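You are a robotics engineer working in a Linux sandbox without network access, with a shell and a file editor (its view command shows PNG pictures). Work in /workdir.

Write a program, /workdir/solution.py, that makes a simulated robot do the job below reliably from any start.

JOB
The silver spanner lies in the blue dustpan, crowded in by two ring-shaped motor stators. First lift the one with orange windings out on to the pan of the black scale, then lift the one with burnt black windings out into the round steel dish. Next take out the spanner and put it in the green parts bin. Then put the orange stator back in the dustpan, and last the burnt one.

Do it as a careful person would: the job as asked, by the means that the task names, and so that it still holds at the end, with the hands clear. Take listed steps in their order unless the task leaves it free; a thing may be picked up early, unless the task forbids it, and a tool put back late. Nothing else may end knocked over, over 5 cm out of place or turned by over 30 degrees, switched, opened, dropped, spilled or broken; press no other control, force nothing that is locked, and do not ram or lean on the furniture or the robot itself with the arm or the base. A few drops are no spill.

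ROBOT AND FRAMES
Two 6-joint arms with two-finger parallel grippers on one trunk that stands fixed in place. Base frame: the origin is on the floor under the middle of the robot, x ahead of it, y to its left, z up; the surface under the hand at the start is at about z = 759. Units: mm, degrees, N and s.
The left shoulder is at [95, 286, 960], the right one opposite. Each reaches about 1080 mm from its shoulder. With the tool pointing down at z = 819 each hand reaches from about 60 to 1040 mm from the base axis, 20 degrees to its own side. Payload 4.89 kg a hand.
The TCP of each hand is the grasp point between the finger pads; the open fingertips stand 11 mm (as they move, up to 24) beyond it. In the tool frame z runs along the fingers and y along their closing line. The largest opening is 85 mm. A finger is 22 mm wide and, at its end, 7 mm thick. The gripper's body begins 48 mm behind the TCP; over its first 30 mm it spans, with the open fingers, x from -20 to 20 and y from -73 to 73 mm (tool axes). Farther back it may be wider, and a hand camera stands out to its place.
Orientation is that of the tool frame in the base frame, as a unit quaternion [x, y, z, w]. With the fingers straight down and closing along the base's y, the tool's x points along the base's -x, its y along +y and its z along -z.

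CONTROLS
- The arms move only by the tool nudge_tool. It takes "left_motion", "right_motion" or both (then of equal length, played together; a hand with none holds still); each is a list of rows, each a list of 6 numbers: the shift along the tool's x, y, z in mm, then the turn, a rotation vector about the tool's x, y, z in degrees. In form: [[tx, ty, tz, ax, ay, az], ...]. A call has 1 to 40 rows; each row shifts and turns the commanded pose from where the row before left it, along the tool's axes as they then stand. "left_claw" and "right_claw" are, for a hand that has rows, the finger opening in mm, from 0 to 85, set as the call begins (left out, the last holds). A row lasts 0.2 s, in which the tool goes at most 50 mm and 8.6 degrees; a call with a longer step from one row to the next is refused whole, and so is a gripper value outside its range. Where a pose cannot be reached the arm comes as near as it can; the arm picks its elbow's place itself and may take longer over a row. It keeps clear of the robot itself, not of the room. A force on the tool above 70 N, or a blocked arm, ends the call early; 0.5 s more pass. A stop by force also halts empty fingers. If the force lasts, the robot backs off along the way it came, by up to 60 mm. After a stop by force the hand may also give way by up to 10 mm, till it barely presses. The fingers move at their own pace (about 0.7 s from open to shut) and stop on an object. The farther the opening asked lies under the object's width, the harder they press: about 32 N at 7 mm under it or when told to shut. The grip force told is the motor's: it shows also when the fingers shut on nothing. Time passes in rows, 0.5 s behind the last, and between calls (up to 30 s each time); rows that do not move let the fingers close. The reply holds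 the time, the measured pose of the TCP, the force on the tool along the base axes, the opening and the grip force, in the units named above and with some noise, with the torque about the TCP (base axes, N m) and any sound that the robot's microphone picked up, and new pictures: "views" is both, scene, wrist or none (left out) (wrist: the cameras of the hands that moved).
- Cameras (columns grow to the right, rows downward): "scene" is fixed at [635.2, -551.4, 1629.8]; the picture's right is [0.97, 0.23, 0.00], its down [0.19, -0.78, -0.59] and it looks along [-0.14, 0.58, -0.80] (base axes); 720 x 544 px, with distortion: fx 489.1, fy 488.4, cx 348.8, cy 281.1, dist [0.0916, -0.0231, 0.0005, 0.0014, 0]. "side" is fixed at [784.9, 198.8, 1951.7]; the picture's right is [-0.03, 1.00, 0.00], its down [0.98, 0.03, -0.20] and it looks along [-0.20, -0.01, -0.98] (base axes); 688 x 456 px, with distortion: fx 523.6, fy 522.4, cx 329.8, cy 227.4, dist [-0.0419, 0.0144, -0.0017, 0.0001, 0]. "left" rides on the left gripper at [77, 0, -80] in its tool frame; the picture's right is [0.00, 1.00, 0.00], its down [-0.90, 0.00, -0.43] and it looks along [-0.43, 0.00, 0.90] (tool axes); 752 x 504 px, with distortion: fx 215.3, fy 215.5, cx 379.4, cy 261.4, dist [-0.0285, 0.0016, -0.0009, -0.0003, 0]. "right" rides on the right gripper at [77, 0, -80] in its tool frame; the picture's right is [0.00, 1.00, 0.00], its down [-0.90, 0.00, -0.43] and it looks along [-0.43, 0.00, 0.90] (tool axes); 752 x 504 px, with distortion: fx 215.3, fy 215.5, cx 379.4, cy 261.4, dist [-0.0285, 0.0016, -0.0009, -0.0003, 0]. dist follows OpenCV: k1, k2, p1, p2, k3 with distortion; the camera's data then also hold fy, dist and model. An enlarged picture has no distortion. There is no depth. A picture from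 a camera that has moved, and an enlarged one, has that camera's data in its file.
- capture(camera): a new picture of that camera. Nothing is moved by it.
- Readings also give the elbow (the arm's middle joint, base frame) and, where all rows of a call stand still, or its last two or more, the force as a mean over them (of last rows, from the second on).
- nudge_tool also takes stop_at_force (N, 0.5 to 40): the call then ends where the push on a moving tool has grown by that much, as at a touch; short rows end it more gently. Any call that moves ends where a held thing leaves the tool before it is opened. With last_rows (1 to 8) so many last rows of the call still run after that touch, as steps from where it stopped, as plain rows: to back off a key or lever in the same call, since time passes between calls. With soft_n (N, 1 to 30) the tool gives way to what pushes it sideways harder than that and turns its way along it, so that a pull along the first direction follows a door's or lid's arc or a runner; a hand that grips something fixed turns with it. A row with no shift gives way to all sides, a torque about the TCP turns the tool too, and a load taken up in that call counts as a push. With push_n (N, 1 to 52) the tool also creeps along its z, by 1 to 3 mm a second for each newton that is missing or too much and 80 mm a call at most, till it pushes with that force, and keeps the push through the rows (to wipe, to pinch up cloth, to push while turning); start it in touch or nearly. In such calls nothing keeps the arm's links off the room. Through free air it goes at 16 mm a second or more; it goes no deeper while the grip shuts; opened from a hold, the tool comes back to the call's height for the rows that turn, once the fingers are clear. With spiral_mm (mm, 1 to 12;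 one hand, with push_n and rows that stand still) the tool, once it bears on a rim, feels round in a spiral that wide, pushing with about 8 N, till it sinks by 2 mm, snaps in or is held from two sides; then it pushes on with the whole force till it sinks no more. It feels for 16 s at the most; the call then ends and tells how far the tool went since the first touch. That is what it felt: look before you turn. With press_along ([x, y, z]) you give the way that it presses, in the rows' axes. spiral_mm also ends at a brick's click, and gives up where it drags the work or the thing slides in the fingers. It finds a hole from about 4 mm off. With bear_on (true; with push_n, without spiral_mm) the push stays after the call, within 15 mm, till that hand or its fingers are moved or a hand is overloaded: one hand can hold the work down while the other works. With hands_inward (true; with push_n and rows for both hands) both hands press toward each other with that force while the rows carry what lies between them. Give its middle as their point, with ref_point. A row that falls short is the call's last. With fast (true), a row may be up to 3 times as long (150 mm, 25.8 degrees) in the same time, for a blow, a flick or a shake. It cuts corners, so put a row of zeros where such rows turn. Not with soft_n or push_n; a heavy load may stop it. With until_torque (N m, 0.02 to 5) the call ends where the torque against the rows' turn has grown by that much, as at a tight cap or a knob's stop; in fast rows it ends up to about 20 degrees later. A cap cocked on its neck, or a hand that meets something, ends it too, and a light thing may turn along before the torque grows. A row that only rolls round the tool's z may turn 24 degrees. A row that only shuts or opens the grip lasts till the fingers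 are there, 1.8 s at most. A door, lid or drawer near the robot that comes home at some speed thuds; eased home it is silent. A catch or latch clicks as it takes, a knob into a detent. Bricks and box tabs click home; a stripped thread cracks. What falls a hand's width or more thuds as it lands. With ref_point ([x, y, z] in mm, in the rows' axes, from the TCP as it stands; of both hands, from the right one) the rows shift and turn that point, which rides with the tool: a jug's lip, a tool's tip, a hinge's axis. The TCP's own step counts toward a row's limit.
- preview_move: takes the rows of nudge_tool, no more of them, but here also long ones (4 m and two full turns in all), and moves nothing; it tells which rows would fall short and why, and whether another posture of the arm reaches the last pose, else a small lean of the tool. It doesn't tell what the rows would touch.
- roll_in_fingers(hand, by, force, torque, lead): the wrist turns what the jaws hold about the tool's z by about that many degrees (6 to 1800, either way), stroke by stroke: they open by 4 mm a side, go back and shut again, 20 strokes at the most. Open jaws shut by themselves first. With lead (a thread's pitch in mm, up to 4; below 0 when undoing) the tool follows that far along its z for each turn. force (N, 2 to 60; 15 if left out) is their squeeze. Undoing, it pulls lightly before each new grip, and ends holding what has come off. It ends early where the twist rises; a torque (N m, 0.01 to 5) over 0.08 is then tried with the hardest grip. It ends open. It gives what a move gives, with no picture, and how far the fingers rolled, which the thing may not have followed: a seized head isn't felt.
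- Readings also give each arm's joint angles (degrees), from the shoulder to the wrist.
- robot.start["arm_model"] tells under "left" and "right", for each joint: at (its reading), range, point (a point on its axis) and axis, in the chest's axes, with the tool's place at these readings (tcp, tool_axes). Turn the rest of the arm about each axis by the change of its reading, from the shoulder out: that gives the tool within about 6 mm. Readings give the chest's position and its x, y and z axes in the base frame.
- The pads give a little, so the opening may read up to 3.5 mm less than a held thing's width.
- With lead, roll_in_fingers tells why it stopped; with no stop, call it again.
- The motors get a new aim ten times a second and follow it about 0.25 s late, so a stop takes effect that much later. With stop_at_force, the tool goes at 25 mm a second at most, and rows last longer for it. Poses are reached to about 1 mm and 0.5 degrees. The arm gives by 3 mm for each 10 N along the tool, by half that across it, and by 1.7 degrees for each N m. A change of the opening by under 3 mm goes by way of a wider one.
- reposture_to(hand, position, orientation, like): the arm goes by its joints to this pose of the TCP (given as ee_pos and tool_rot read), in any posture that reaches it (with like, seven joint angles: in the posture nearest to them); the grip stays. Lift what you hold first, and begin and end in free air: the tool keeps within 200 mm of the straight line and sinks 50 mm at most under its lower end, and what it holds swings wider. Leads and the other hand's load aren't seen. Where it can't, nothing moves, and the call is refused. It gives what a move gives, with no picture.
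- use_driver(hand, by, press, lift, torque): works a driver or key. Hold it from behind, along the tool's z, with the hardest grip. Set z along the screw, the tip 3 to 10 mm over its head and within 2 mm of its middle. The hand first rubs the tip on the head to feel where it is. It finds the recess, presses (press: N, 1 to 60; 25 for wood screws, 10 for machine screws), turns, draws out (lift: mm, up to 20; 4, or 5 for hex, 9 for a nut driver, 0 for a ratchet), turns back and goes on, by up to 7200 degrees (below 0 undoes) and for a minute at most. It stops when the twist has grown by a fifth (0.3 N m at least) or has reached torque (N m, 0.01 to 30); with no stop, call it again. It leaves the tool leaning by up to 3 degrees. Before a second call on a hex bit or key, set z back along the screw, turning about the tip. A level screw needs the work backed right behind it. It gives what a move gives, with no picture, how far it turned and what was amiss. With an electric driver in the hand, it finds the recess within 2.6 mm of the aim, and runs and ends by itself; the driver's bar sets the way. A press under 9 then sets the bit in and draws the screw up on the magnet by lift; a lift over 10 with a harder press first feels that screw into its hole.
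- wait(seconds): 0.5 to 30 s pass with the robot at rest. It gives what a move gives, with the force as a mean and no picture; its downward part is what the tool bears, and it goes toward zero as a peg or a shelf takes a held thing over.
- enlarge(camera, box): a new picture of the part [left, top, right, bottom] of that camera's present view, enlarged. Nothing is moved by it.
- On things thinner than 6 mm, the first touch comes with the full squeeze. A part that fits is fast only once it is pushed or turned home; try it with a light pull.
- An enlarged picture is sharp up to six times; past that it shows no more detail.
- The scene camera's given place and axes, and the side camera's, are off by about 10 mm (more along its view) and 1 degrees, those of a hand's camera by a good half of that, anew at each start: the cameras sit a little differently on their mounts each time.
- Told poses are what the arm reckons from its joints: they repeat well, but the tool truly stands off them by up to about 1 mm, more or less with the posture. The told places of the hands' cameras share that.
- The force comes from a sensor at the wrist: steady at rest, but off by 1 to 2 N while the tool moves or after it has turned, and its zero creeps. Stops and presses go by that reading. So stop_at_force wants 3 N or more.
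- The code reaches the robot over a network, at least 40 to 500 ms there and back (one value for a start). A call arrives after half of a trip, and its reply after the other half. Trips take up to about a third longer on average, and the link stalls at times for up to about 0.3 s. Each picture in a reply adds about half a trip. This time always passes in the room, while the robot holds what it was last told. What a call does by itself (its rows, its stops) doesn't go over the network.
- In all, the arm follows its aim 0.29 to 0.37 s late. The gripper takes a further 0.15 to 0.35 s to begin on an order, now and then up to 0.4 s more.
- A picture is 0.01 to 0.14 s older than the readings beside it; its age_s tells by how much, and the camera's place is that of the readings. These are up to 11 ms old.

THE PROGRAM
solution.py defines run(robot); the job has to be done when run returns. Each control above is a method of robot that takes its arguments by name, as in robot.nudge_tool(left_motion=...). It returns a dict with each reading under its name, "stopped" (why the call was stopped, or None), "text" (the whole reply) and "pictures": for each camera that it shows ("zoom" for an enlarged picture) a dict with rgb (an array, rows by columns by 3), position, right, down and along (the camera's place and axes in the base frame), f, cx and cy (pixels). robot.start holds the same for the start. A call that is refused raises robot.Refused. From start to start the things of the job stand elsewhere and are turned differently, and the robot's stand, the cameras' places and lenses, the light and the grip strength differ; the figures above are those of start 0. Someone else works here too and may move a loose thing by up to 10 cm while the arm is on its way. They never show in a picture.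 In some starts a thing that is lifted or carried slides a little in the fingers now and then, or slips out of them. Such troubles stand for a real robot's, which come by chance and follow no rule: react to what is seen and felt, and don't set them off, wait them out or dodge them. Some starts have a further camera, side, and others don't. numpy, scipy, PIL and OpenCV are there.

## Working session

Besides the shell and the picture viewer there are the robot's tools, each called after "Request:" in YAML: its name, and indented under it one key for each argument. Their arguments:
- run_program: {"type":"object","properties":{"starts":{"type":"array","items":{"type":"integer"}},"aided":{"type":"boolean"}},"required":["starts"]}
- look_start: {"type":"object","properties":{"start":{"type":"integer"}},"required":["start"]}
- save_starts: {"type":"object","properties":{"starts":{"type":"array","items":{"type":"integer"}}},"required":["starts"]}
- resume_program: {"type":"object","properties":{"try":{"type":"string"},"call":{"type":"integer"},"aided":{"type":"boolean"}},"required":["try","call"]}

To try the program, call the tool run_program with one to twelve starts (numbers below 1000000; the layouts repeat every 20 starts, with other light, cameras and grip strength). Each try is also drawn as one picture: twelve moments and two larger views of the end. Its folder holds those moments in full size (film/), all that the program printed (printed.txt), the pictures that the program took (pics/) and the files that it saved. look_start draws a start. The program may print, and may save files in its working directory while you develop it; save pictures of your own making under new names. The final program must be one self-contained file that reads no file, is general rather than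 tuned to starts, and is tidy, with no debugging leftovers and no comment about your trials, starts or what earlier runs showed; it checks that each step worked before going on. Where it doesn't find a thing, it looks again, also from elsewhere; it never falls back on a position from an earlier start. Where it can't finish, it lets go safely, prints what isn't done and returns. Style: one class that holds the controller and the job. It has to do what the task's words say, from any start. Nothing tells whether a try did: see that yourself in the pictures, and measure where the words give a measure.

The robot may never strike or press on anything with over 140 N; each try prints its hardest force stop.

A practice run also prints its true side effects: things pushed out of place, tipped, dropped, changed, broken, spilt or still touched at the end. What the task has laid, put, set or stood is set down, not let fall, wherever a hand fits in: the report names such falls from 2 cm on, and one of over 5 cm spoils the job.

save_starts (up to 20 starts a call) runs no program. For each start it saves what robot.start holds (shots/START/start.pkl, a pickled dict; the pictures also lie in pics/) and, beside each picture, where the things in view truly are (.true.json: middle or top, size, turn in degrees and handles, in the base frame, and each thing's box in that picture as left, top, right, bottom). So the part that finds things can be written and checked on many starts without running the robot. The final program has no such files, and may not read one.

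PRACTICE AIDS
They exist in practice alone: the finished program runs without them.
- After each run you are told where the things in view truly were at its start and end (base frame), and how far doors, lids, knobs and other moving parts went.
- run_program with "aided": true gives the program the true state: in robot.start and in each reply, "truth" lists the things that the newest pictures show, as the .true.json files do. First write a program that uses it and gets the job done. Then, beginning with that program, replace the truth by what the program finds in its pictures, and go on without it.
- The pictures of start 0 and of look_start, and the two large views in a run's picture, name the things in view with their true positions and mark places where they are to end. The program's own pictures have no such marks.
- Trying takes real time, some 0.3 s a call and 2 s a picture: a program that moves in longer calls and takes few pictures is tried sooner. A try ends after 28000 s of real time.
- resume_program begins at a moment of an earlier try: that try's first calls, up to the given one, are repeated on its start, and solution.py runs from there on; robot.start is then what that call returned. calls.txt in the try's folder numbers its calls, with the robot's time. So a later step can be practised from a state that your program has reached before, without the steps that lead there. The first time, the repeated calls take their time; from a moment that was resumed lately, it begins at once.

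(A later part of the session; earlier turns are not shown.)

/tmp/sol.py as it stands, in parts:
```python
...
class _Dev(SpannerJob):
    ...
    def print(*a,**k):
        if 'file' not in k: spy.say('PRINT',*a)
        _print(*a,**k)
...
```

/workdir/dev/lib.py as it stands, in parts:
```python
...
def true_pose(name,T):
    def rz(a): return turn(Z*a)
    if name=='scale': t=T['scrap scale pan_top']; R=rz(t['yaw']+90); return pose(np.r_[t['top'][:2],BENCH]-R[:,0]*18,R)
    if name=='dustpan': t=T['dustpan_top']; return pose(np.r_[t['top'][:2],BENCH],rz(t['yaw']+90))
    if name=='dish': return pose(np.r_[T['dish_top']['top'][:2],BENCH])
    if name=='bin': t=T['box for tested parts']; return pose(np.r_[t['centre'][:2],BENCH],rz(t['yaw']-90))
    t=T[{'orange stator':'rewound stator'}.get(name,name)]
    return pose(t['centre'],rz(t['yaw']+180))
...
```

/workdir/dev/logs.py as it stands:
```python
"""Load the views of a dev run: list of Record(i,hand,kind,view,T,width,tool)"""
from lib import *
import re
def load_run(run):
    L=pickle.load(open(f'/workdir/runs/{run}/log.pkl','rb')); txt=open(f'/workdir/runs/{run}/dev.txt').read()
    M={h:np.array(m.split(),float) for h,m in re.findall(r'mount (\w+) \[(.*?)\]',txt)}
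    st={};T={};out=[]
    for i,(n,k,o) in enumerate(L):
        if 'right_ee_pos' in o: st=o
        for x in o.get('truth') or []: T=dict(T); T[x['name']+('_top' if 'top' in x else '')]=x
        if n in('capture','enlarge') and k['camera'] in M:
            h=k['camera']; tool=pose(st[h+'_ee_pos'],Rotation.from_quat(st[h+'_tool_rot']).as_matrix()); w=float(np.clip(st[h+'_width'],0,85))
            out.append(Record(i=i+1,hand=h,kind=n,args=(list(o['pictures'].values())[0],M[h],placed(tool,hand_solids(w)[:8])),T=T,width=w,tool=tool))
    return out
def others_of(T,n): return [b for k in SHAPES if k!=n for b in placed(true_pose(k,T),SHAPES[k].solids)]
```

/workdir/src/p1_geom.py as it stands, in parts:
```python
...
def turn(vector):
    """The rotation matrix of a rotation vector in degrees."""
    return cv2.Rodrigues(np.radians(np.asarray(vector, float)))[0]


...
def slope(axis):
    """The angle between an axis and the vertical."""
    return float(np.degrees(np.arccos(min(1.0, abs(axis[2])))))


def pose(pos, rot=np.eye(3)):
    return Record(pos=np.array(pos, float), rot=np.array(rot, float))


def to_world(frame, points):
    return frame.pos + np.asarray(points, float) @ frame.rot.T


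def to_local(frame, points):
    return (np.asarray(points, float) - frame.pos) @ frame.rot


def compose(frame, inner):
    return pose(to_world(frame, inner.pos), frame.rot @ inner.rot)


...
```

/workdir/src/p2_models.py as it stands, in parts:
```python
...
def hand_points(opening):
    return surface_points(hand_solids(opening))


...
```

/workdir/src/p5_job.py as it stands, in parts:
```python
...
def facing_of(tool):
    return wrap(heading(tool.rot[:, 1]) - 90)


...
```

Request:
run_program:
  starts: [147,150,151,152,153,154,156,158]
  aided: true

```text
start 147: the program ran to its end; ended at 328 s after 160 calls; force stops 0; side effects: spanner was dropped, not set down; spanner was let fall 15 cm into its place; picture: runs/012_start147/film.png
truly, at the start (base frame, mm): rewound stator middle [802.0, 104.0, 786.0], turned -90.0 degrees; scrap scale pan top [740.0, -196.0, 777.0], turned -90.0 degrees; burnt stator middle [702.0, 104.0, 786.0], turned -90.0 degrees; dish top [774.0, 420.0, 773.0], turned -177.0 degrees; spanner middle [752.0, 94.0, 768.0], turned -90.0 degrees; box for tested parts middle [721.0, 666.0, 821.0], turned -67.0 degrees; dustpan top [752.0, 104.0, 764.0], turned -90.0 degrees; steel parts dish middle [774.0, 420.0, 780.0], turned -177.0 degrees
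truly, at the end (base frame, mm): rewound stator middle [739.0, -194.0, 800.0], turned -90.0 degrees; scrap scale pan top [740.0, -196.0, 777.0], turned -90.0 degrees; burnt stator middle [773.0, 421.0, 796.0], turned -90.0 degrees; dish top [774.0, 420.0, 773.0], turned -177.0 degrees; spanner middle [732.0, 558.0, 763.0], turned -164.0 degrees; box for tested parts middle [721.0, 666.0, 821.0], turned -67.0 degrees; dustpan top [752.0, 104.0, 764.0], turned -90.0 degrees
truly, parts that move: left front guard clip turns from 0 (shut) to 90 (open) degrees: 90 at the start, 90 to 90 on the way, 90 at the end; scrap scale tare button slides from 0 (shut) to 2 (open) mm: -0 at the start, -0 to -0 on the way, -0 at the end; meter switch turns from 0 (shut) to 90 (open) degrees: 0 at the start, 0 to 0 on the way, 0 at the end
Done: the orange stator to the scale.
Done: the burnt stator to the dish.
The spanner is not in the fingers.
The spanner is not in the fingers.
No hand fits round the spanner as it lies and takes it to the bin.
No hand fits round the spanner as it lies and takes it to the dustpan.
No hand fits round the spanner as it lies and takes it to the bin.
No hand fits round the spanner as it lies and takes it to the dustpan.
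Not done: the spanner to the bin.

start 150: the program ran to its end; ended at 357 s after 180 calls; force stops 0; side effects: spanner was dropped, not set down; spanner was let fall 12 cm into its place; picture: runs/012_start150/film.png
truly, at the start (base frame, mm): rewound stator middle [752.0, 44.0, 786.0], turned -90.0 degrees; scrap scale pan top [690.0, -256.0, 777.0], turned -90.0 degrees; burnt stator middle [652.0, 44.0, 786.0], turned -90.0 degrees; dish top [702.0, 304.0, 773.0], turned -90.0 degrees; spanner middle [702.0, 34.0, 768.0], turned -90.0 degrees; box for tested parts middle [720.0, 605.0, 821.0], turned 68.0 degrees; dustpan top [702.0, 44.0, 764.0], turned -90.0 degrees; steel parts dish middle [702.0, 304.0, 780.0], turned -90.0 degrees; dustpan middle [702.0, 82.0, 791.0], turned -90.0 degrees; scrap scale middle [672.0, -256.0, 768.0], turned -90.0 degrees; scrap scale tare button middle [586.0, -311.0, 778.0], slid to -0.0 (shut 0.0, open 2.0)
truly, at the end (base frame, mm): rewound stator middle [689.0, -257.0, 800.0], turned -91.0 degrees; scrap scale pan top [690.0, -256.0, 777.0], turned -90.0 degrees; burnt stator middle [702.0, 302.0, 796.0], turned -15.0 degrees; dish top [702.0, 304.0, 773.0], turned -90.0 degrees; spanner middle [705.0, 501.0, 763.0], turned 157.0 degrees; box for tested parts middle [720.0, 606.0, 821.0], turned 68.0 degrees; dustpan top [689.0, 41.0, 764.0], turned -86.0 degrees; scrap scale tare button middle [586.0, -311.0, 778.0], slid to -0.0 (shut 0.0, open 2.0)
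truly, parts that move: scrap scale tare button slides from 0 (shut) to 2 (open) mm: -0 at the start, -0 to -0 on the way, -0 at the end; left front guard clip turns from 0 (shut) to 90 (open) degrees: 90 at the start, 90 to 90 on the way, 90 at the end; meter switch turns from 0 (shut) to 90 (open) degrees: 0 at the start, 0 to 0 on the way, 0 at the end
Done: the orange stator to the scale.
Done: the burnt stator to the dish.
The spanner is not in the fingers.
The spanner is not in the fingers.
The spanner is not in the fingers.
No hand fits round the spanner as it lies and takes it to the bin.
No hand fits round the spanner as it lies and takes it to the dustpan.
No hand fits round the spanner as it lies and takes it to the bin.
No hand fits round the spanner as it lies and takes it to the dustpan.
Not done: the spanner to the bin.

start 151: the program ran to its end; ended at 425 s after 205 calls; force stops 0; side effects: none; picture: runs/012_start151/film.png
truly, at the start (base frame, mm): rewound stator middle [752.0, -121.0, 786.0], turned -90.0 degrees; scrap scale pan top [690.0, -421.0, 777.0], turned -90.0 degrees; burnt stator middle [652.0, -121.0, 786.0], turned -90.0 degrees; dish top [702.0, 139.0, 773.0], turned -90.0 degrees; spanner middle [702.0, -131.0, 768.0], turned -90.0 degrees; box for tested parts middle [702.0, 458.0, 821.0], turned 169.0 degrees; dustpan top [702.0, -121.0, 764.0], turned -90.0 degrees
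truly, at the end (base frame, mm): rewound stator middle [690.0, -419.0, 800.0], turned -89.0 degrees; scrap scale pan top [690.0, -421.0, 777.0], turned -90.0 degrees; burnt stator middle [702.0, 138.0, 796.0], turned -15.0 degrees; dish top [702.0, 139.0, 773.0], turned -90.0 degrees; spanner middle [706.0, 457.0, 767.0], turned -99.0 degrees; box for tested parts middle [702.0, 458.0, 821.0], turned 169.0 degrees; dustpan top [702.0, -122.0, 764.0], turned -90.0 degrees; scrap scale tare button middle [586.0, -476.0, 778.0], slid to -0.0 (shut 0.0, open 2.0); scrap scale middle [672.0, -421.0, 768.0], turned -90.0 degrees
truly, parts that move: scrap scale tare button slides from 0 (shut) to 2 (open) mm: -0 at the start, -0 to -0 on the way, -0 at the end; meter switch turns from 0 (shut) to 90 (open) degrees: 0 at the start, 0 to 0 on the way, 0 at the end; left front guard clip turns from 0 (shut) to 90 (open) degrees: 90 at the start, 90 to 90 on the way, 90 at the end; press ram slides from 0 (shut) to 44 (open) mm: -0 at the start, -0 to -0 on the way, -0 at the end
Done: the orange stator to the scale.
Done: the burnt stator to the dish.
The spanner is not in the fingers.
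The spanner is not in the fingers.
The spanner is not in the fingers.
The spanner is not in the fingers.
Done: the spanner to the bin.

start 152: the program ran to its end; ended at 926 s after 289 calls; force stops 2, the hardest at 76 N; side effects: spanner was dropped, not set down; spanner was let fall 14 cm into its place; picture: runs/012_start152/film.png
truly, at the start (base frame, mm): rewound stator middle [702.0, -137.0, 786.0], turned -90.0 degrees; scrap scale pan top [640.0, -437.0, 777.0], turned -90.0 degrees; burnt stator middle [602.0, -137.0, 786.0], turned -90.0 degrees; dish top [652.0, 123.0, 773.0], turned -90.0 degrees; spanner middle [652.0, -147.0, 768.0], turned -90.0 degrees; box for tested parts middle [603.0, 382.0, 821.0], turned -124.0 degrees; dustpan top [652.0, -137.0, 764.0], turned -90.0 degrees; steel parts dish middle [652.0, 123.0, 780.0], turned -90.0 degrees; dustpan middle [652.0, -100.0, 791.0], turned -90.0 degrees; scrap scale middle [622.0, -437.0, 768.0], turned -90.0 degrees; scrap scale tare button middle [536.0, -492.0, 778.0], slid to -0.0 (shut 0.0, open 2.0)
truly, at the end (base frame, mm): rewound stator middle [639.0, -436.0, 800.0], turned -90.0 degrees; scrap scale pan top [640.0, -437.0, 777.0], turned -90.0 degrees; burnt stator middle [653.0, 123.0, 796.0], turned 0.0 degrees; dish top [652.0, 123.0, 773.0], turned -90.0 degrees; spanner middle [566.0, 368.0, 775.0], turned -28.0 degrees; box for tested parts middle [604.0, 384.0, 821.0], turned -123.0 degrees; dustpan top [652.0, -137.0, 764.0], turned -90.0 degrees; scrap scale tare button middle [536.0, -492.0, 778.0], slid to -0.0 (shut 0.0, open 2.0); scrap scale middle [622.0, -437.0, 768.0], turned -90.0 degrees
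truly, parts that move: scrap scale tare button slides from 0 (shut) to 2 (open) mm: -0 at the start, -0 to -0 on the way, -0 at the end; meter switch turns from 0 (shut) to 90 (open) degrees: 0 at the start, 0 to 0 on the way, 0 at the end; left front guard clip turns from 0 (shut) to 90 (open) degrees: 90 at the start, 90 to 90 on the way, 90 at the end; press ram slides from 0 (shut) to 44 (open) mm: -0 at the start, -0 to -0 on the way, -0 at the end
Done: the orange stator to the scale.
Done: the burnt stator to the dish.
The spanner is not in the fingers.
The spanner is not in the fingers.
The spanner is nowhere to be seen.
Not done: the spanner to the bin.

start 153: the program ran to its end; ended at 346 s after 185 calls; force stops 0; side effects: none; picture: runs/012_start153/film.png
truly, at the start (base frame, mm): rewound stator middle [702.0, 41.0, 786.0], turned -90.0 degrees; scrap scale pan top [640.0, -259.0, 777.0], turned -90.0 degrees; burnt stator middle [602.0, 41.0, 786.0], turned -90.0 degrees; dish top [652.0, 301.0, 773.0], turned -90.0 degrees; spanner middle [652.0, 31.0, 768.0], turned -90.0 degrees; box for tested parts middle [651.0, 625.0, 821.0], turned -70.0 degrees; dustpan top [652.0, 41.0, 764.0], turned -90.0 degrees; steel parts dish middle [652.0, 301.0, 780.0], turned -90.0 degrees
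truly, at the end (base frame, mm): rewound stator middle [638.0, -259.0, 800.0], turned -89.0 degrees; scrap scale pan top [640.0, -259.0, 777.0], turned -90.0 degrees; burnt stator middle [650.0, 302.0, 796.0], turned 0.0 degrees; dish top [652.0, 301.0, 773.0], turned -90.0 degrees; spanner middle [652.0, 624.0, 767.0], turned -161.0 degrees; box for tested parts middle [651.0, 625.0, 821.0], turned -70.0 degrees; dustpan top [652.0, 41.0, 764.0], turned -90.0 degrees; scrap scale tare button middle [536.0, -314.0, 778.0], slid to -0.0 (shut 0.0, open 2.0)
truly, parts that move: scrap scale tare button slides from 0 (shut) to 2 (open) mm: -0 at the start, -0 to -0 on the way, -0 at the end; left front guard clip turns from 0 (shut) to 90 (open) degrees: 90 at the start, 90 to 90 on the way, 90 at the end; meter switch turns from 0 (shut) to 90 (open) degrees: 0 at the start, 0 to 0 on the way, 0 at the end
Done: the orange stator to the scale.
Done: the burnt stator to the dish.
The spanner is not in the fingers.
The spanner is not in the fingers.
The spanner is not in the fingers.
Done: the spanner to the bin.

start 154: the program ran to its end; ended at 926 s after 318 calls; force stops 0; side effects: spanner on the floor; picture: runs/012_start154/film.png
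truly, at the start (base frame, mm): rewound stator middle [672.0, -130.0, 786.0], turned -90.0 degrees; scrap scale pan top [610.0, -430.0, 777.0], turned -90.0 degrees; burnt stator middle [572.0, -130.0, 786.0], turned -90.0 degrees; dish top [622.0, 130.0, 773.0], turned -90.0 degrees; spanner middle [622.0, -140.0, 768.0], turned -90.0 degrees; box for tested parts middle [588.0, 388.0, 821.0], turned -127.0 degrees; dustpan top [622.0, -130.0, 764.0], turned -90.0 degrees; steel parts dish middle [622.0, 130.0, 780.0], turned -90.0 degrees; scrap scale middle [592.0, -430.0, 768.0], turned -90.0 degrees; scrap scale tare button middle [506.0, -485.0, 778.0], slid to -0.0 (shut 0.0, open 2.0); dustpan middle [622.0, -93.0, 791.0], turned -90.0 degrees
truly, at the end (base frame, mm): rewound stator middle [611.0, -428.0, 800.0], turned -89.0 degrees; scrap scale pan top [610.0, -430.0, 777.0], turned -90.0 degrees; burnt stator middle [623.0, 128.0, 796.0], turned -15.0 degrees; dish top [622.0, 130.0, 773.0], turned -90.0 degrees; spanner middle [262.0, 141.0, 12.0], turned -103.0 degrees; box for tested parts middle [588.0, 388.0, 821.0], turned -127.0 degrees; dustpan top [622.0, -131.0, 764.0], turned -90.0 degrees; scrap scale tare button middle [506.0, -485.0, 778.0], slid to -0.0 (shut 0.0, open 2.0); scrap scale middle [592.0, -430.0, 768.0], turned -90.0 degrees
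truly, parts that move: scrap scale tare button slides from 0 (shut) to 2 (open) mm: -0 at the start, -0 to -0 on the way, -0 at the end; meter switch turns from 0 (shut) to 90 (open) degrees: 0 at the start, 0 to 0 on the way, 0 at the end; left front guard clip turns from 0 (shut) to 90 (open) degrees: 90 at the start, 90 to 90 on the way, 90 at the end; press ram slides from 0 (shut) to 44 (open) mm: -0 at the start, -0 to -0 on the way, -0 at the end
Done: the orange stator to the scale.
Done: the burnt stator to the dish.
The spanner is not in the fingers.
The spanner is not in the fingers.
The spanner is not in the fingers.
The spanner is nowhere to be seen.
Not done: the spanner to the bin.

start 156: the program ran to its end; ended at 348 s after 166 calls; force stops 0; side effects: spanner was dropped, not set down; spanner was let fall 8 cm into its place; picture: runs/012_start156/film.png
truly, at the start (base frame, mm): rewound stator middle [802.0, 64.0, 786.0], turned -90.0 degrees; scrap scale pan top [740.0, -236.0, 777.0], turned -90.0 degrees; burnt stator middle [702.0, 64.0, 786.0], turned -90.0 degrees; dish top [752.0, 324.0, 773.0], turned -90.0 degrees; spanner middle [752.0, 54.0, 768.0], turned -90.0 degrees; box for tested parts middle [684.0, 555.0, 821.0], turned -152.0 degrees; dustpan top [752.0, 64.0, 764.0], turned -90.0 degrees; scrap scale tare button middle [636.0, -291.0, 778.0], slid to -0.0 (shut 0.0, open 2.0); steel parts dish middle [752.0, 324.0, 780.0], turned -90.0 degrees; scrap scale middle [722.0, -236.0, 768.0], turned -90.0 degrees
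truly, at the end (base frame, mm): rewound stator middle [740.0, -234.0, 800.0], turned -89.0 degrees; scrap scale pan top [740.0, -236.0, 777.0], turned -90.0 degrees; burnt stator middle [752.0, 324.0, 796.0], turned 1.0 degrees; dish top [752.0, 324.0, 773.0], turned -90.0 degrees; spanner middle [675.0, 468.0, 834.0], turned -74.0 degrees; box for tested parts middle [684.0, 555.0, 821.0], turned -152.0 degrees; dustpan top [752.0, 64.0, 764.0], turned -90.0 degrees
truly, parts that move: scrap scale tare button slides from 0 (shut) to 2 (open) mm: -0 at the start, -0 to -0 on the way, -0 at the end; left front guard clip turns from 0 (shut) to 90 (open) degrees: 90 at the start, 90 to 90 on the way, 90 at the end; meter switch turns from 0 (shut) to 90 (open) degrees: 0 at the start, 0 to 0 on the way, 0 at the end; press ram slides from 0 (shut) to 44 (open) mm: -0 at the start, -0 to -0 on the way, -0 at the end
Done: the orange stator to the scale.
Done: the burnt stator to the dish.
The spanner is not in the fingers.
The spanner is not in the fingers.
No hand fits round the spanner as it lies and takes it to the bin.
No hand fits round the spanner as it lies and takes it to the dustpan.
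No hand fits round the spanner as it lies and takes it to the bin.
No hand fits round the spanner as it lies and takes it to the dustpan.
Not done: the spanner to the bin.

start 158: the program ran to its end; ended at 379 s after 157 calls; force stops 0; side effects: spanner was dropped, not set down; spanner was let fall 21 cm into its place; picture: runs/012_start158/film.png
truly, at the start (base frame, mm): rewound stator middle [802.0, 9.0, 786.0], turned -90.0 degrees; scrap scale pan top [740.0, -291.0, 777.0], turned -90.0 degrees; burnt stator middle [702.0, 9.0, 786.0], turned -90.0 degrees; dish top [764.0, 345.0, 773.0], turned -79.0 degrees; spanner middle [752.0, -1.0, 768.0], turned -90.0 degrees; box for tested parts middle [803.0, 583.0, 821.0], turned 131.0 degrees; dustpan top [752.0, 9.0, 764.0], turned -90.0 degrees; steel parts dish middle [764.0, 345.0, 780.0], turned -79.0 degrees
truly, at the end (base frame, mm): rewound stator middle [740.0, -291.0, 800.0], turned -90.0 degrees; scrap scale pan top [740.0, -291.0, 777.0], turned -90.0 degrees; burnt stator middle [763.0, 345.0, 796.0], turned -90.0 degrees; dish top [764.0, 345.0, 773.0], turned -79.0 degrees; spanner middle [775.0, 589.0, 767.0], turned 61.0 degrees; box for tested parts middle [803.0, 584.0, 821.0], turned 131.0 degrees; dustpan top [752.0, 9.0, 764.0], turned -90.0 degrees; scrap scale tare button middle [636.0, -346.0, 778.0], slid to -0.0 (shut 0.0, open 2.0)
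truly, parts that move: scrap scale tare button slides from 0 (shut) to 2 (open) mm: -0 at the start, -0 to -0 on the way, -0 at the end; left front guard clip turns from 0 (shut) to 90 (open) degrees: 90 at the start, 90 to 90 on the way, 90 at the end; meter switch turns from 0 (shut) to 90 (open) degrees: 0 at the start, 0 to 0 on the way, 0 at the end; press ram slides from 0 (shut) to 44 (open) mm: -0 at the start, -0 to -0 on the way, -0 at the end
Done: the orange stator to the scale.
Done: the burnt stator to the dish.
The spanner is not in the fingers.
The spanner is not in the fingers.
Done: the spanner to the bin.
```

```bash
cd /workdir && grep -E "BAD|MISS|PRINT|EVENT|plan|CRASH|INJECT|above 70|force on the tool (was|went|rose|exc)|blocked" runs/012_start152/dev.txt | sed -n 5,60p | cut -c1-210; grep -E "move" runs/012_start152/dev.txt | grep -v "changed by as much" | grep -E "stopped" | cut -c1-220
```

```text
[ 52   99.3] PRINT Done: the orange stator to the scale.
[ 64  114.8] plan burnt stator dish left grasp [0. 0. 0.] 85 facing 0 slope 0 -> seat [653. 125. 796.] facing 90 cost 3.6 2.2s
[ 82  150.2] PRINT Done: the burnt stator to the dish.
[ 95  172.4] plan spanner bin left grasp [-3. -0. 18.] 27 facing -90 slope 0 -> seat [606. 381. 786.] facing -34 cost 4.6 1.3s
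[103  194.0] INJECT drop spanner 23 of 29
[105  196.8] PRINT The spanner is not in the fingers.
[121  211.6] plan spanner bin left grasp [22.  0. 18.] 27 facing 6 slope 0 -> seat [586. 397. 786.] facing -34 cost 4.3 1.5s
[129  229.8] INJECT drop spanner 13 of 21
[131  232.6] PRINT The spanner is not in the fingers.
[140  241.8] find spanner n2 deep MISS q 0.37 rival 0.34 tried 75 err [  4.5 -49.3  19.5] yaw -5.2 tilt 2 6.7s
[140  241.8] find spanner n2 deep MISS q 0.34 rival 0.30 tried 75 err [-50.   83.4  49.3] yaw 82.3 tilt 3 16.3s
[146  270.7] find spanner n2 deep MISS q 0.36 rival 0.30 tried 75 err [ 14.6 -46.1 -10.7] yaw 173.7 tilt 0 9.8s
[146  270.7] find spanner n2 deep MISS q 0.31 rival 0.24 tried 75 err [ 167.7 -200.2   25.3] yaw -67.6 tilt 6 15.7s
[152  303.7] find spanner n2 deep MISS q 0.39 rival 0.28 tried 75 err [ 3.   4.6 -7.7] yaw 177.1 tilt 0 6.8s
[152  303.7] find spanner n2 deep MISS q 0.30 rival 0.30 tried 75 err [ 167.  -196.2   26.5] yaw -62.8 tilt 0 12.3s
[158  328.9] find spanner n2 deep MISS q 0.34 rival 0.33 tried 75 err [150.5 124.1 -10.7] yaw -4.4 tilt 0 6.8s
[158  328.9] find spanner n2 deep MISS q 0.30 rival 0.28 tried 75 err [-27.7 122.4  33.1] yaw -90.5 tilt 20 12.8s
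[164  353.9] find spanner n2 deep MISS q 0.39 rival 0.37 tried 75 err [  65.  -325.5   43.8] yaw -60.0 tilt 18 8.6s
[164  353.9] find spanner n2 deep MISS q 0.27 rival 0.26 tried 75 err [  82.4 -391.5  -10.7] yaw 117.2 tilt 0 15.0s
[170  384.2] find spanner n2 deep MISS q 0.36 rival 0.34 tried 75 err [-2.9  9.7  2. ] yaw 179.1 tilt 3 7.1s
[170  384.2] find spanner n2 deep MISS q 0.34 rival 0.30 tried 75 err [-70.8 -65.   66.6] yaw -69.1 tilt 24 12.2s
[176  408.6] find spanner n2 deep MISS q 0.30 rival 0.29 tried 75 err [ 29.6 -72.4 -10.7] yaw 175.8 tilt 0 6.6s
[176  408.6] find spanner n2 deep MISS q 0.38 rival 0.27 tried 75 err [  64.2 -361.5   36.3] yaw -56.3 tilt 13 14.0s
[182  436.7] find spanner n2 deep MISS q 0.31 rival 0.26 tried 75 err [ 30.8 126.7  31.2] yaw -3.1 tilt 7 6.7s
[182  436.7] find spanner n2 deep OK q 0.58 rival 0.47 tried 75 err [-1.9 11.1  2.6] yaw -4.0 tilt 5 BAD 12.2s
[188  460.9] find spanner n2 deep MISS q 0.41 rival 0.36 tried 75 err [-60.2  92.7  45. ] yaw 85.3 tilt 2 6.8s
[188  460.9] find spanner n2 deep MISS q 0.38 rival 0.36 tried 75 err [-91.8 -80.9 -10.7] yaw -62.9 tilt 0 12.3s
[194  485.4] find spanner n2 deep OK q 0.44 rival 0.41 tried 75 err [  80.1 -352.1   55.2] yaw -80.3 tilt 25 BAD 6.4s
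[194  485.4] find spanner n2 deep MISS q 0.40 rival 0.37 tried 75 err [  47.3 -661.2   24.8] yaw -149.8 tilt 1 12.3s
[201  515.6] find spanner n2 deep MISS q 0.29 rival 0.29 tried 75 err [ 120.3 -597.2   -7.7] yaw -150.8 tilt 0 6.5s
[201  515.6] find spanner n2 deep MISS q 0.35 rival 0.30 tried 75 err [  84.9 -352.    47.3] yaw -70.3 tilt 9 11.7s
[207  538.7] find spanner n2 deep MISS q 0.26 rival 0.26 tried 75 err [ 159.  -716.8   34. ] yaw -62.4 tilt 2 6.7s
[207  538.7] find spanner n2 deep MISS q 0.25 rival 0.25 tried 75 err [ -45.3 -812.2    7.3] yaw 117.1 tilt 0 13.9s
[213  565.1] find spanner n2 deep MISS q 0.31 rival 0.31 tried 75 err [  43.6 -894.2  -10.7] yaw 25.4 tilt 0 6.7s
[213  565.1] find spanner n2 deep MISS q 0.31 rival 0.29 tried 75 err [ -46.  -789.8    7.3] yaw 116.8 tilt 0 12.2s
[220  593.7] find spanner n2 deep MISS q 0.36 rival 0.34 tried 75 err [-24.5 -16.8  95.7] yaw -4.3 tilt 24 6.3s
[220  593.7] find spanner n2 deep OK q 0.52 rival 0.29 tried 75 err [-46.    1.5  62. ] yaw -12.2 tilt 45 BAD 12.2s
[226  616.8] find spanner n2 deep MISS q 0.37 rival 0.33 tried 75 err [-98.5  91.   25.8] yaw -67.5 tilt 24 6.5s
[226  616.8] find spanner n2 deep OK q 0.45 rival 0.36 tried 75 err [ 139.6 -183.7   46. ] yaw -63.1 tilt 0 BAD 12.1s
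[232  640.4] find spanner n2 deep MISS q 0.31 rival 0.29 tried 75 err [119.8 -97.8  47.1] yaw -92.4 tilt 10 7.0s
[232  640.4] find spanner n2 deep MISS q 0.28 rival 0.25 tried 75 err [255.   32.6  15.4] yaw -90.4 tilt 28 12.6s
[238  668.9] find spanner n2 deep MISS q 0.39 rival 0.37 tried 75 err [1.3 6.3 3.3] yaw 4.9 tilt 9 7.2s
[238  668.9] find spanner n2 deep MISS q 0.34 rival 0.32 tried 75 err [ 6.   0.3 -7.7] yaw 178.4 tilt 0 13.5s
[244  697.7] find dustpan n1  MISS q 0.00 rival 0.00 tried 1 err [0.5 2.4 0. ] yaw 0.0 tilt 0 0.0s
[244  697.7] find dustpan n1  MISS q 0.00 rival 0.00 tried 5 err [111.4 107.1   0. ] yaw -0.1 tilt 0 0.3s
[244  697.7] find spanner n2 deep MISS q 0.35 rival 0.29 tried 75 err [ 172.  -232.5   45.6] yaw -63.0 tilt 0 7.0s
[244  697.7] find spanner n2 deep OK q 0.45 rival 0.36 tried 75 err [  82.7 -382.2   46.9] yaw -62.1 tilt 3 BAD 12.5s
[250  723.4] find spanner n2 deep MISS q 0.38 rival 0.35 tried 75 err [  82.6 -375.1   50.5] yaw -61.7 tilt 7 6.5s
[250  723.4] find spanner n2 deep MISS q 0.34 rival 0.31 tried 75 err [ 219.9 -562.1  -10.7] yaw -66.4 tilt 0 12.0s
[256  751.2] find spanner n2 deep MISS q 0.32 rival 0.28 tried 75 err [ 181.8 -258.1   22.4] yaw 120.4 tilt 4 6.6s
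[256  751.2] find spanner n2 deep MISS q 0.29 rival 0.26 tried 75 err [264.3  -9.8  -5.4] yaw -114.9 tilt 12 12.4s
[263  781.7] find spanner n2 deep MISS q 0.39 rival 0.35 tried 75 err [ 198.5 -572.     7.2] yaw 101.6 tilt 21 7.0s
[263  781.7] find spanner n2 deep OK q 0.43 rival 0.37 tried 75 err [ 286.9 -769.   -10.7] yaw -153.9 tilt 0 BAD 12.7s
[271  814.2] find spanner n2 deep MISS q 0.33 rival 0.32 tried 75 err [ 183.6 -506.3   28.5] yaw -62.0 tilt 1 6.9s
[271  814.2] find spanner n2 deep MISS q 0.40 rival 0.36 tried 75 err [ 212.2 -510.   -10.7] yaw -60.7 tilt 0 13.4s
[277  842.8] find spanner n2 deep MISS q 0.31 rival 0.31 tried 75 err [ -42.3 -804.    39.5] yaw 116.6 tilt 6 6.9s
[264  804.9]  move r 14 {'right_claw': 85.0} [703.7, -385.5, 950.6] w 85.2 F [1.8, -1.0, -0.4] stopped in row 11 (right hand): the force on the tool passed its limit at 7
[265  806.3]  move r 6 {'right_claw': 85.0} [711.4, -386.9, 952.7] w 72.0 F [-1.8, -0.2, 1.7] stopped in row 3 (right hand): the force on the tool passed its limit at 76
```

View /workdir/runs/012_start152/film.png

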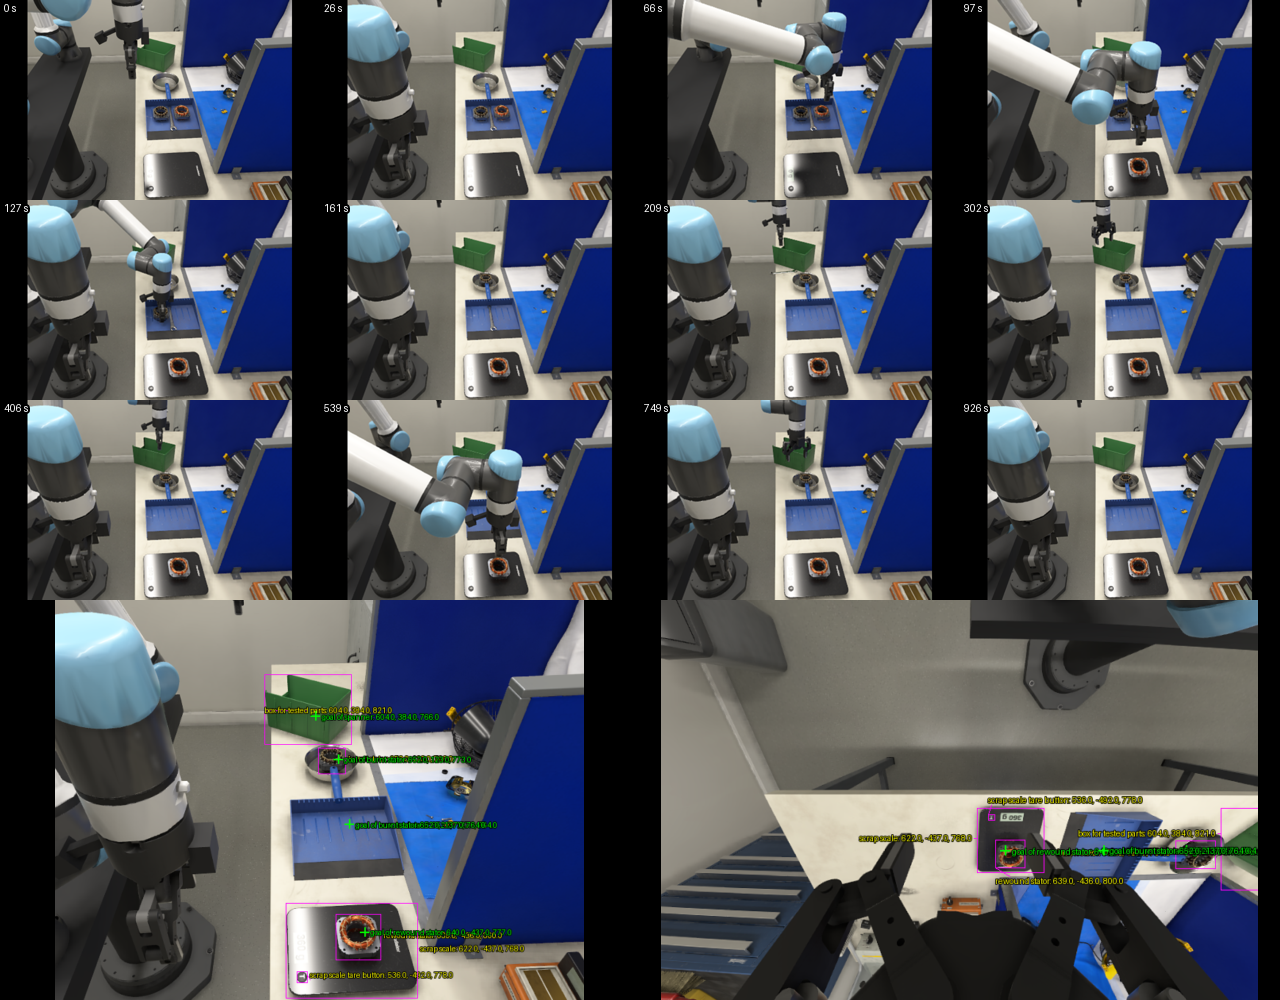

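```bash
cd /workdir && grep -E "^\[(25[7-9]|26[0-8]) " runs/012_start152/dev.txt | cut -c1-250; cat > /tmp/t23.py <<'E'
import sys; sys.path.insert(0,'dev')
from logs import *
L=pickle.load(open('runs/012_start152/log.pkl','rb'))
st=None
for i,(n,k,o) in enumerate(L):
    if i+1 in (264,265):
        p=pose(st['right_ee_pos'],Rotation.from_quat(st['right_tool_rot']).as_matrix())
        print(o['text'][:420])
        for r in k['right_motion']:
            p=compose(p,pose(r[:3],turn(r[3:]))); print(p.pos,round(facing_of(p)),round(slope(p.rot[:,2])),to_world(p,hand_points(85))[:,0].max().round())
    if 'right_ee_pos' in o: st=o
E
python /tmp/t23.py
```

```text
[257  776.0]  move l 17 {'left_claw': 85.0} [400.6, 560.3, 1080.0] w 85.2 F [0.0, 0.4, 0.2] 
[258  779.6]  move r 14 {'right_claw': 85.0} [599.1, -120.6, 951.7] w 85.2 F [2.0, -1.4, -0.5] 
[261  781.7]  move r 5 {'right_claw': 85.0} [684.3, -151.0, 948.6] w 85.2 F [1.9, -1.0, -0.7] 
[263  781.7] find dustpan n2  OK q 0.75 rival 0.00 tried 1 err [0.1 0.5 0. ] yaw 0.1 tilt 0 0.0s
[263  781.7] find dish n1  OK q 0.81 rival 0.00 tried 1 err [-0.6  3.8  0. ] yaw 0.0 tilt 0 0.0s
[263  781.7] find spanner n2 deep MISS q 0.39 rival 0.35 tried 75 err [ 198.5 -572.     7.2] yaw 101.6 tilt 21 7.0s
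[263  781.7] find spanner n2 deep OK q 0.43 rival 0.37 tried 75 err [ 286.9 -769.   -10.7] yaw -153.9 tilt 0 BAD 12.7s
[264  804.9]  move r 14 {'right_claw': 85.0} [703.7, -385.5, 950.6] w 85.2 F [1.8, -1.0, -0.4] stopped in row 11 (right hand): the force on the tool passed its limit at 7
[265  806.3]  move r 6 {'right_claw': 85.0} [711.4, -386.9, 952.7] w 72.0 F [-1.8, -0.2, 1.7] stopped in row 3 (right hand): the force on the tool passed its limit at 76
[266  812.0]  move r 25 {'right_claw': 85.0} [597.4, -151.5, 949.3] w 84.8 F [-2.4, -0.7, 0.9] 
time_s: 804.9
left_ee_pos: [401.0, 560.2, 1079.9]
left_tool_rot: [0.002, 1.0, 0.0, -0.003]
left_force: [-0.8, 0.5, 0.8]
left_moment: [-0.06, -0.1, 0.01]
left_width: 85.2
left_grip_force: 0.0
left_joint angles: [-43.5, -20.0, 0.0, 115.4, 95.3, 90.2, -43.6]
left_elbow: [-41.0, 315.1, 1358.9]
right_ee_pos: [703.7, -385.5, 950.6]
right_tool_rot: [-0.574, 0.819, -0.001, 0.0]
right_force: [1.8, -1.0, -0.4]
right_moment: [0
[ 684.3 -151.   949. ] 70 0 759.0
[ 655.58 -151.    949.  ] 70 0 730.0
[ 655.58 -190.09  949.  ] 70 0 730.0
[ 655.58 -229.19  949.  ] 70 0 730.0
[ 655.58 -268.28  949.  ] 70 0 730.0
[ 655.58 -307.38  949.  ] 70 0 730.0
[ 655.58 -346.47  949.  ] 70 0 730.0
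[ 655.58 -385.57  949.  ] 70 0 730.0
[ 691.84 -385.57  949.  ] 70 0 767.0
[ 728.09 -385.57  949.  ] 70 0 803.0
[ 764.34 -385.57  949.  ] 70 0 839.0
[ 800.6  -385.57  949.  ] 70 0 875.0
[ 800.6  -385.57  949.  ] 70 0 875.0
[ 800.6  -385.57  949.  ] 70 0 875.0
time_s: 806.3
left_ee_pos: [401.7, 560.0, 1079.7]
left_tool_rot: [0.002, 1.0, 0.0, -0.003]
left_force: [-0.3, 0.9, -0.1]
left_moment: [-0.13, -0.04, -0.01]
left_width: 85.2
left_grip_force: 0.1
left_joint angles: [-43.4, -20.0, 0.0, 115.4, 95.3, 90.2, -43.6]
left_elbow: [-41.0, 315.1, 1358.9]
right_ee_pos: [711.4, -386.9, 952.7]
right_tool_rot: [-0.568, 0.823, -0.011, 0.011]
right_force: [-1.8, -0.2, 1.7]
right_momen
[ 734.79 -393.21  950.2 ] 70 0 810.0
[ 765.89 -400.93  949.8 ] 70 0 841.0
[ 796.98 -408.64  949.4 ] 70 0 872.0
[ 828.07 -416.35  949.  ] 70 0 903.0
[ 828.07 -416.35  949.  ] 70 0 903.0
[ 828.07 -416.35  949.  ] 70 0 903.0
```

```bash
cd /workdir && cat > /tmp/t24.py <<'E'
import sys; sys.path.insert(0,'dev')
from logs import *
A=load_run('012_start152'); ims=[]
for a in A:
    if 132<a.i<153 and a.kind=='enlarge' or a.i in(179,182,235,238): 
        im=a.args[0]['rgb'][...,::-1].copy(); cv2.putText(im,str(a.i),(10,40),0,1.2,(0,0,255),2); ims.append(im)
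print(a.T['spanner'])
cv2.imwrite('view/g1.png',mos(ims,3,500))
E
python /tmp/t24.py
```

```text
{'name': 'spanner', 'centre': [566.0, 368.0, 775.0], 'size': [174.0, 30.0, 9.0], 'yaw': -28.0, 'tilt': 90, 'foot_top_z': [757.0, 793.0], 'handles': [[567.0, 368.0, 775.0]]}
```

View /workdir/view/g1.png

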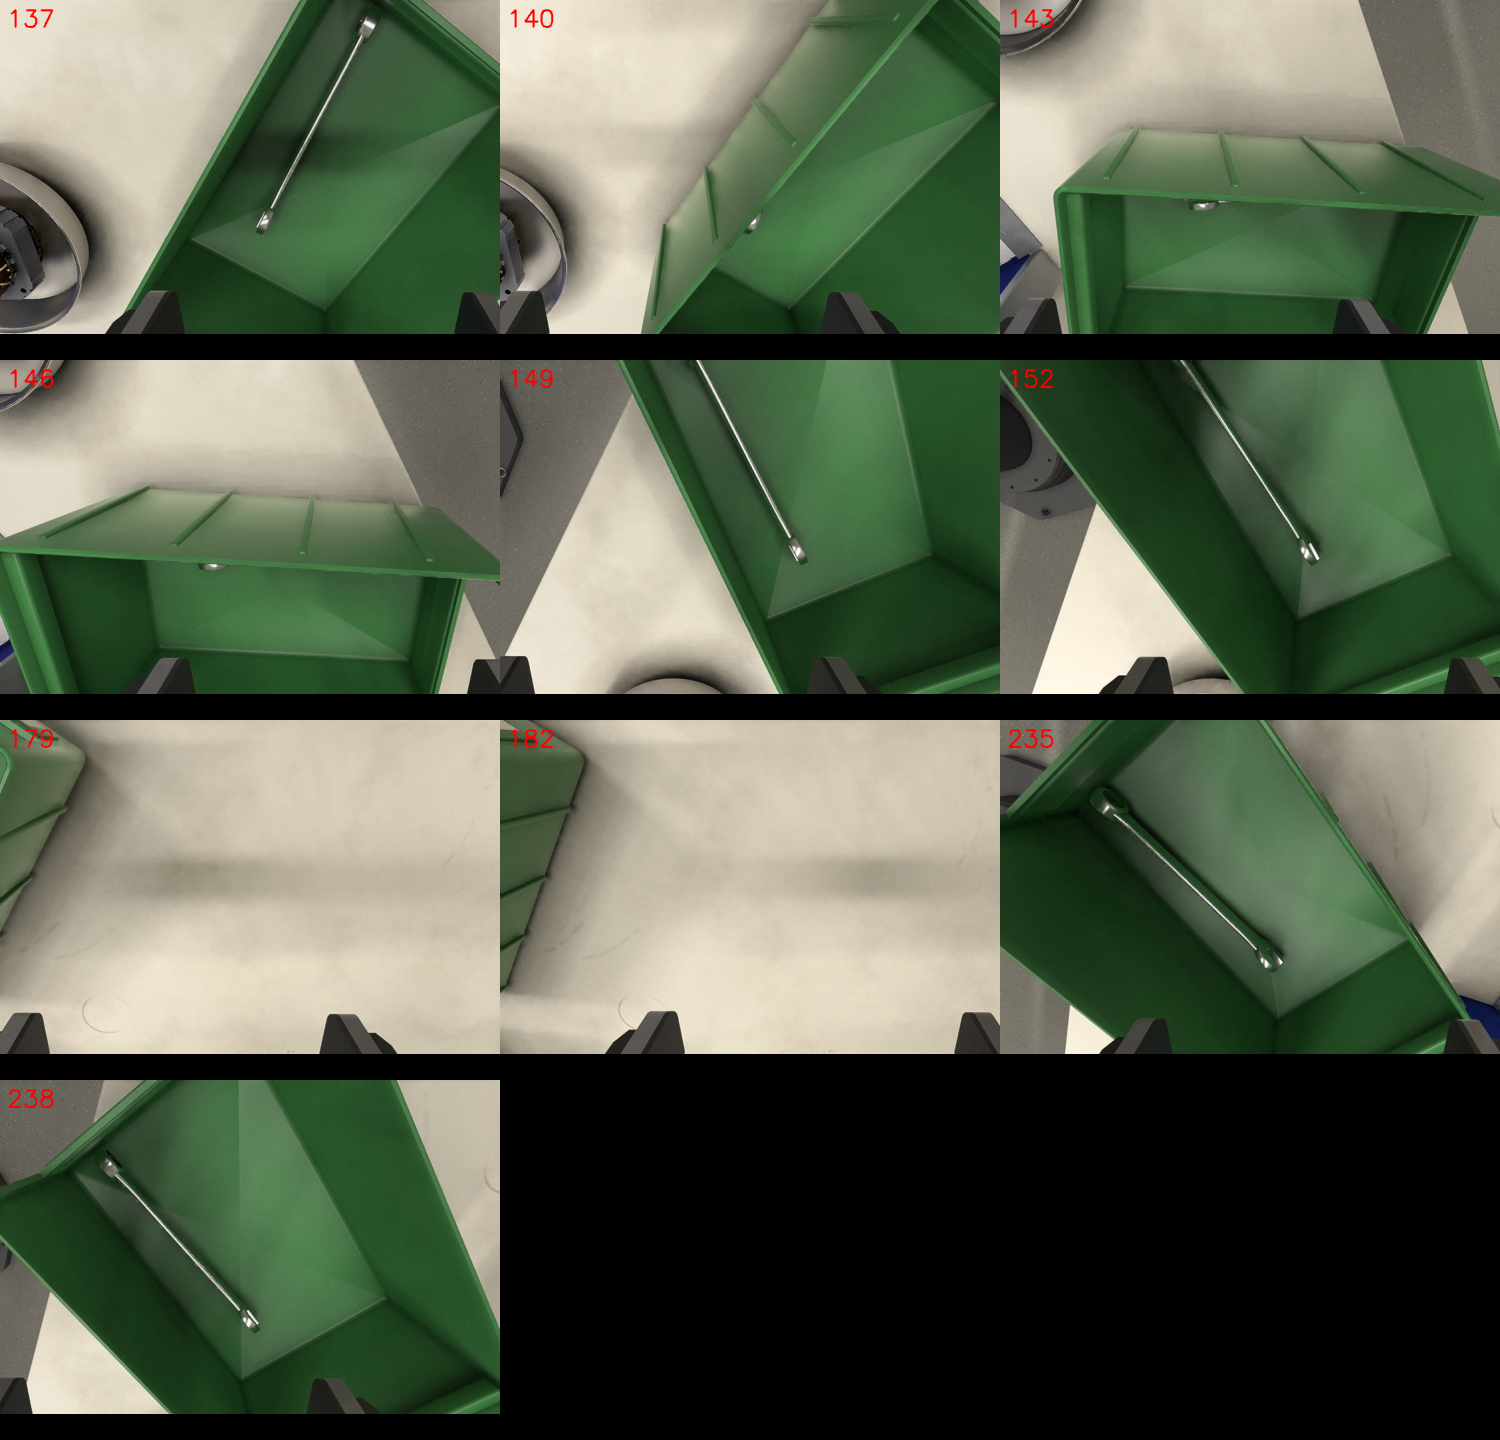

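```bash
cd /workdir && cat > /tmp/t25.py <<'E'
import sys,os; sys.path.insert(0,'dev')
from logs import *
for run in sorted(os.listdir('runs')):
    if run[:3]<'007': continue
    txt=open(f'runs/{run}/dev.txt').read().split('\n')
    ev=[(int(l[1:4]),any('INJECT' in x for x in txt[max(0,k-8):k])) for k,l in enumerate(txt) if 'The spanner is not in' in l]
    if not ev: continue
    L=pickle.load(open(f'runs/{run}/log.pkl','rb')); T={}; Ts=[]
    for n,k,o in L:
        for x in o.get('truth') or []: T=dict(T); T[x['name']+('_top' if 'top' in x else '')]=x
        Ts.append(T)
    for i,inj in ev:
        o=L[i-1][2]; p=np.array(o['left_ee_pos']); T=Ts[min(i+10,len(Ts)-1)]; d=true_pose('dustpan',Ts[30]).pos; b=true_pose('bin',T); s=T['spanner']
        print(run,'inj' if inj else 'NAT',i,'hand',np.round(p-d),'bin-rel',np.round(to_local(b,p))[:2],'-> ',np.round(s['centre']-d),'bin-rel',np.round(to_local(b,s['centre']))[:2],'tilt',s['tilt'],'yaw',s['yaw'],'' if inj else (o['stopped'] or '')[:30]+f" of {len(L[i-1][1].get('left_motion',[]))}")
E
python /tmp/t25.py
```

```text
007_start100 NAT 182 hand [  9. 582.  33.] bin-rel [-5.  1.] ->  [  9. 586.   8.] bin-rel [-2. -2.] tilt 1 yaw -46.0 stopped in row 40 (left hand): of 40
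008_start105 NAT 103 hand [-28.  16. 113.] bin-rel [ 552. -170.] ->  [  1. -13.   9.] bin-rel [ 586. -146.] tilt 1 yaw -90.0 stopped in row 9 (left hand):  of 33
010_start121 inj 107 hand [-63. 157. 111.] bin-rel [-366.   80.] ->  [-38.  32.  34.] bin-rel [-494.   80.] tilt 19 yaw -90.0 
010_start124 inj 143 hand [  4.  99. 116.] bin-rel [-226. -379.] ->  [33. 30. 33.] bin-rel [-230. -454.] tilt 18 yaw -128.0 
010_start126 inj 124 hand [-76. 453. 178.] bin-rel [-41. 127.] ->  [-76. 429.   4.] bin-rel [-51. 149.] tilt 1 yaw -46.0 
010_start129 inj 105 hand [-85.  72. 112.] bin-rel [-299.  385.] ->  [-68.  48.  38.] bin-rel [-329.  386.] tilt 21 yaw -82.0 
011_start120 inj 147 hand [ 10. 588. 177.] bin-rel [-2. -4.] ->  [ -6. 569.   8.] bin-rel [-4. 21.] tilt 1 yaw -44.0 
011_start121 NAT 100 hand [  1. -14.  28.] bin-rel [-629.   81.] ->  [ 83. -40.   9.] bin-rel [-670.    5.] tilt 1 yaw -110.0  of 3
011_start121 inj 128 hand [-67. 401. 176.] bin-rel [-209.   68.] ->  [-92. 381.   4.] bin-rel [-224.   96.] tilt 179 yaw -99.0 
011_start123 inj 149 hand [-84. 114. 111.] bin-rel [344. 245.] ->  [-85. 102.  36.] bin-rel [350. 255.] tilt 22 yaw -83.0 
011_start139 inj 143 hand [ -0. -14.  76.] bin-rel [ 24. 447.] ->  [  2. -11.   9.] bin-rel [ 21. 444.] tilt 1 yaw -91.0 
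011_start142 NAT 142 hand [  1. -15.  29.] bin-rel [ 222. -573.] ->  [-70. -16.   9.] bin-rel [ 162. -612.] tilt 1 yaw -66.0  of 3
011_start142 inj 170 hand [-56. 255. 115.] bin-rel [  30. -375.] ->  [-80. 201.   4.] bin-rel [  39. -433.] tilt 1 yaw -34.0 
011_start145 inj 103 hand [-37.  24. 112.] bin-rel [ 542. -177.] ->  [-18.   7.  31.] bin-rel [ 563. -161.] tilt 16 yaw -83.0 
011_start147 inj 124 hand [-41. 415. 178.] bin-rel [ 67. 132.] ->  [-41. 387.   4.] bin-rel [ 78. 157.] tilt 1 yaw -135.0 
011_start148 inj 105 hand [  8.  36. 117.] bin-rel [-334. -367.] ->  [  1. -12.   9.] bin-rel [-370. -402.] tilt 1 yaw -91.0 
012_start147 inj 105 hand [-84. 374. 179.] bin-rel [122. 152.] ->  [-85. 347.   4.] bin-rel [134. 177.] tilt 1 yaw -127.0 
012_start147 inj 125 hand [-62. 481. 177.] bin-rel [61. 62.] ->  [-20. 454.   4.] bin-rel [ 32. 104.] tilt 1 yaw -164.0 
012_start150 inj 105 hand [ 16. 194. 116.] bin-rel [ 135. -341.] ->  [ 25. 168.  35.] bin-rel [ 154. -362.] tilt 23 yaw -106.0 
012_start150 inj 125 hand [-48. 458. 180.] bin-rel [ -23. -120.] ->  [-136.  466.    3.] bin-rel [-107. -146.] tilt 1 yaw -147.0 
012_start150 inj 145 hand [-63. 501. 178.] bin-rel [-52. -87.] ->  [  3. 457.   4.] bin-rel [  25. -103.] tilt 1 yaw 157.0 
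012_start151 NAT 104 hand [ -0. -11.  28.] bin-rel [-579. -112.] ->  [-59.  -9.   9.] bin-rel [-588.  -54.] tilt 1 yaw -91.0  of 3
012_start151 inj 132 hand [-56. 241. 113.] bin-rel [-343.   -9.] ->  [-54. 118.  36.] bin-rel [-463.  -35.] tilt 22 yaw -93.0 
012_start151 inj 157 hand [-54. 122. 127.] bin-rel [-459.  -34.] ->  [-54. 130.  33.] bin-rel [-451.  -33.] tilt 21 yaw -71.0 
012_start151 inj 176 hand [-63. 143. 109.] bin-rel [-440.  -21.] ->  [-47. 133.  32.] bin-rel [-447.  -39.] tilt 20 yaw -71.0 
012_start152 inj 105 hand [-71. 464. 175.] bin-rel [-13.  59.] ->  [-120.  405.    2.] bin-rel [ -5. 135.] tilt 0 yaw 6.0 
012_start152 inj 131 hand [-83. 470. 177.] bin-rel [ 2. 62.] ->  [-86. 505.  16.] bin-rel [23. 34.] tilt 90 yaw -28.0 
012_start153 inj 105 hand [-87.  97. 111.] bin-rel [247. 428.] ->  [-85.  43.  37.] bin-rel [264. 480.] tilt 21 yaw -95.0 
012_start153 inj 130 hand [-87. 204. 116.] bin-rel [211. 328.] ->  [-91. 191.   4.] bin-rel [219. 339.] tilt 179 yaw -86.0 
012_start153 inj 150 hand [-84. 478. 176.] bin-rel [115.  71.] ->  [-41. 419.   4.] bin-rel [ 94. 141.] tilt 1 yaw -166.0 
012_start154 inj 115 hand [-46. 107. 116.] bin-rel [-237.  336.] ->  [-49.  25.  32.] bin-rel [-285.  403.] tilt 18 yaw -111.0 
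012_start154 inj 140 hand [-56. 208. 110.] bin-rel [-169.  261.] ->  [-124.  187.    3.] bin-rel [-127.  319.] tilt 2 yaw 168.0 
012_start154 inj 166 hand [-55. 285. 149.] bin-rel [-123.  199.] ->  [-360.  271. -747.] bin-rel [112. 393.] tilt 90 yaw -103.0 
012_start156 inj 105 hand [-77. 322. 176.] bin-rel [-145.   87.] ->  [-100.  298.    4.] bin-rel [-155.  119.] tilt 1 yaw -89.0 
012_start156 inj 125 hand [-74. 424. 178.] bin-rel [-56.  37.] ->  [-77. 404.  75.] bin-rel [-73.  49.] tilt 53 yaw -74.0 
012_start158 inj 117 hand [-27. 497. 178.] bin-rel [-111.   -7.] ->  [-63. 461.  70.] bin-rel [-162.  -11.] tilt 125 yaw -113.0 
012_start158 inj 142 hand [-13. 504. 226.] bin-rel [-95. -11.] ->  [ 23. 580.   8.] bin-rel [-18.  22.] tilt 179 yaw 61.0 
```

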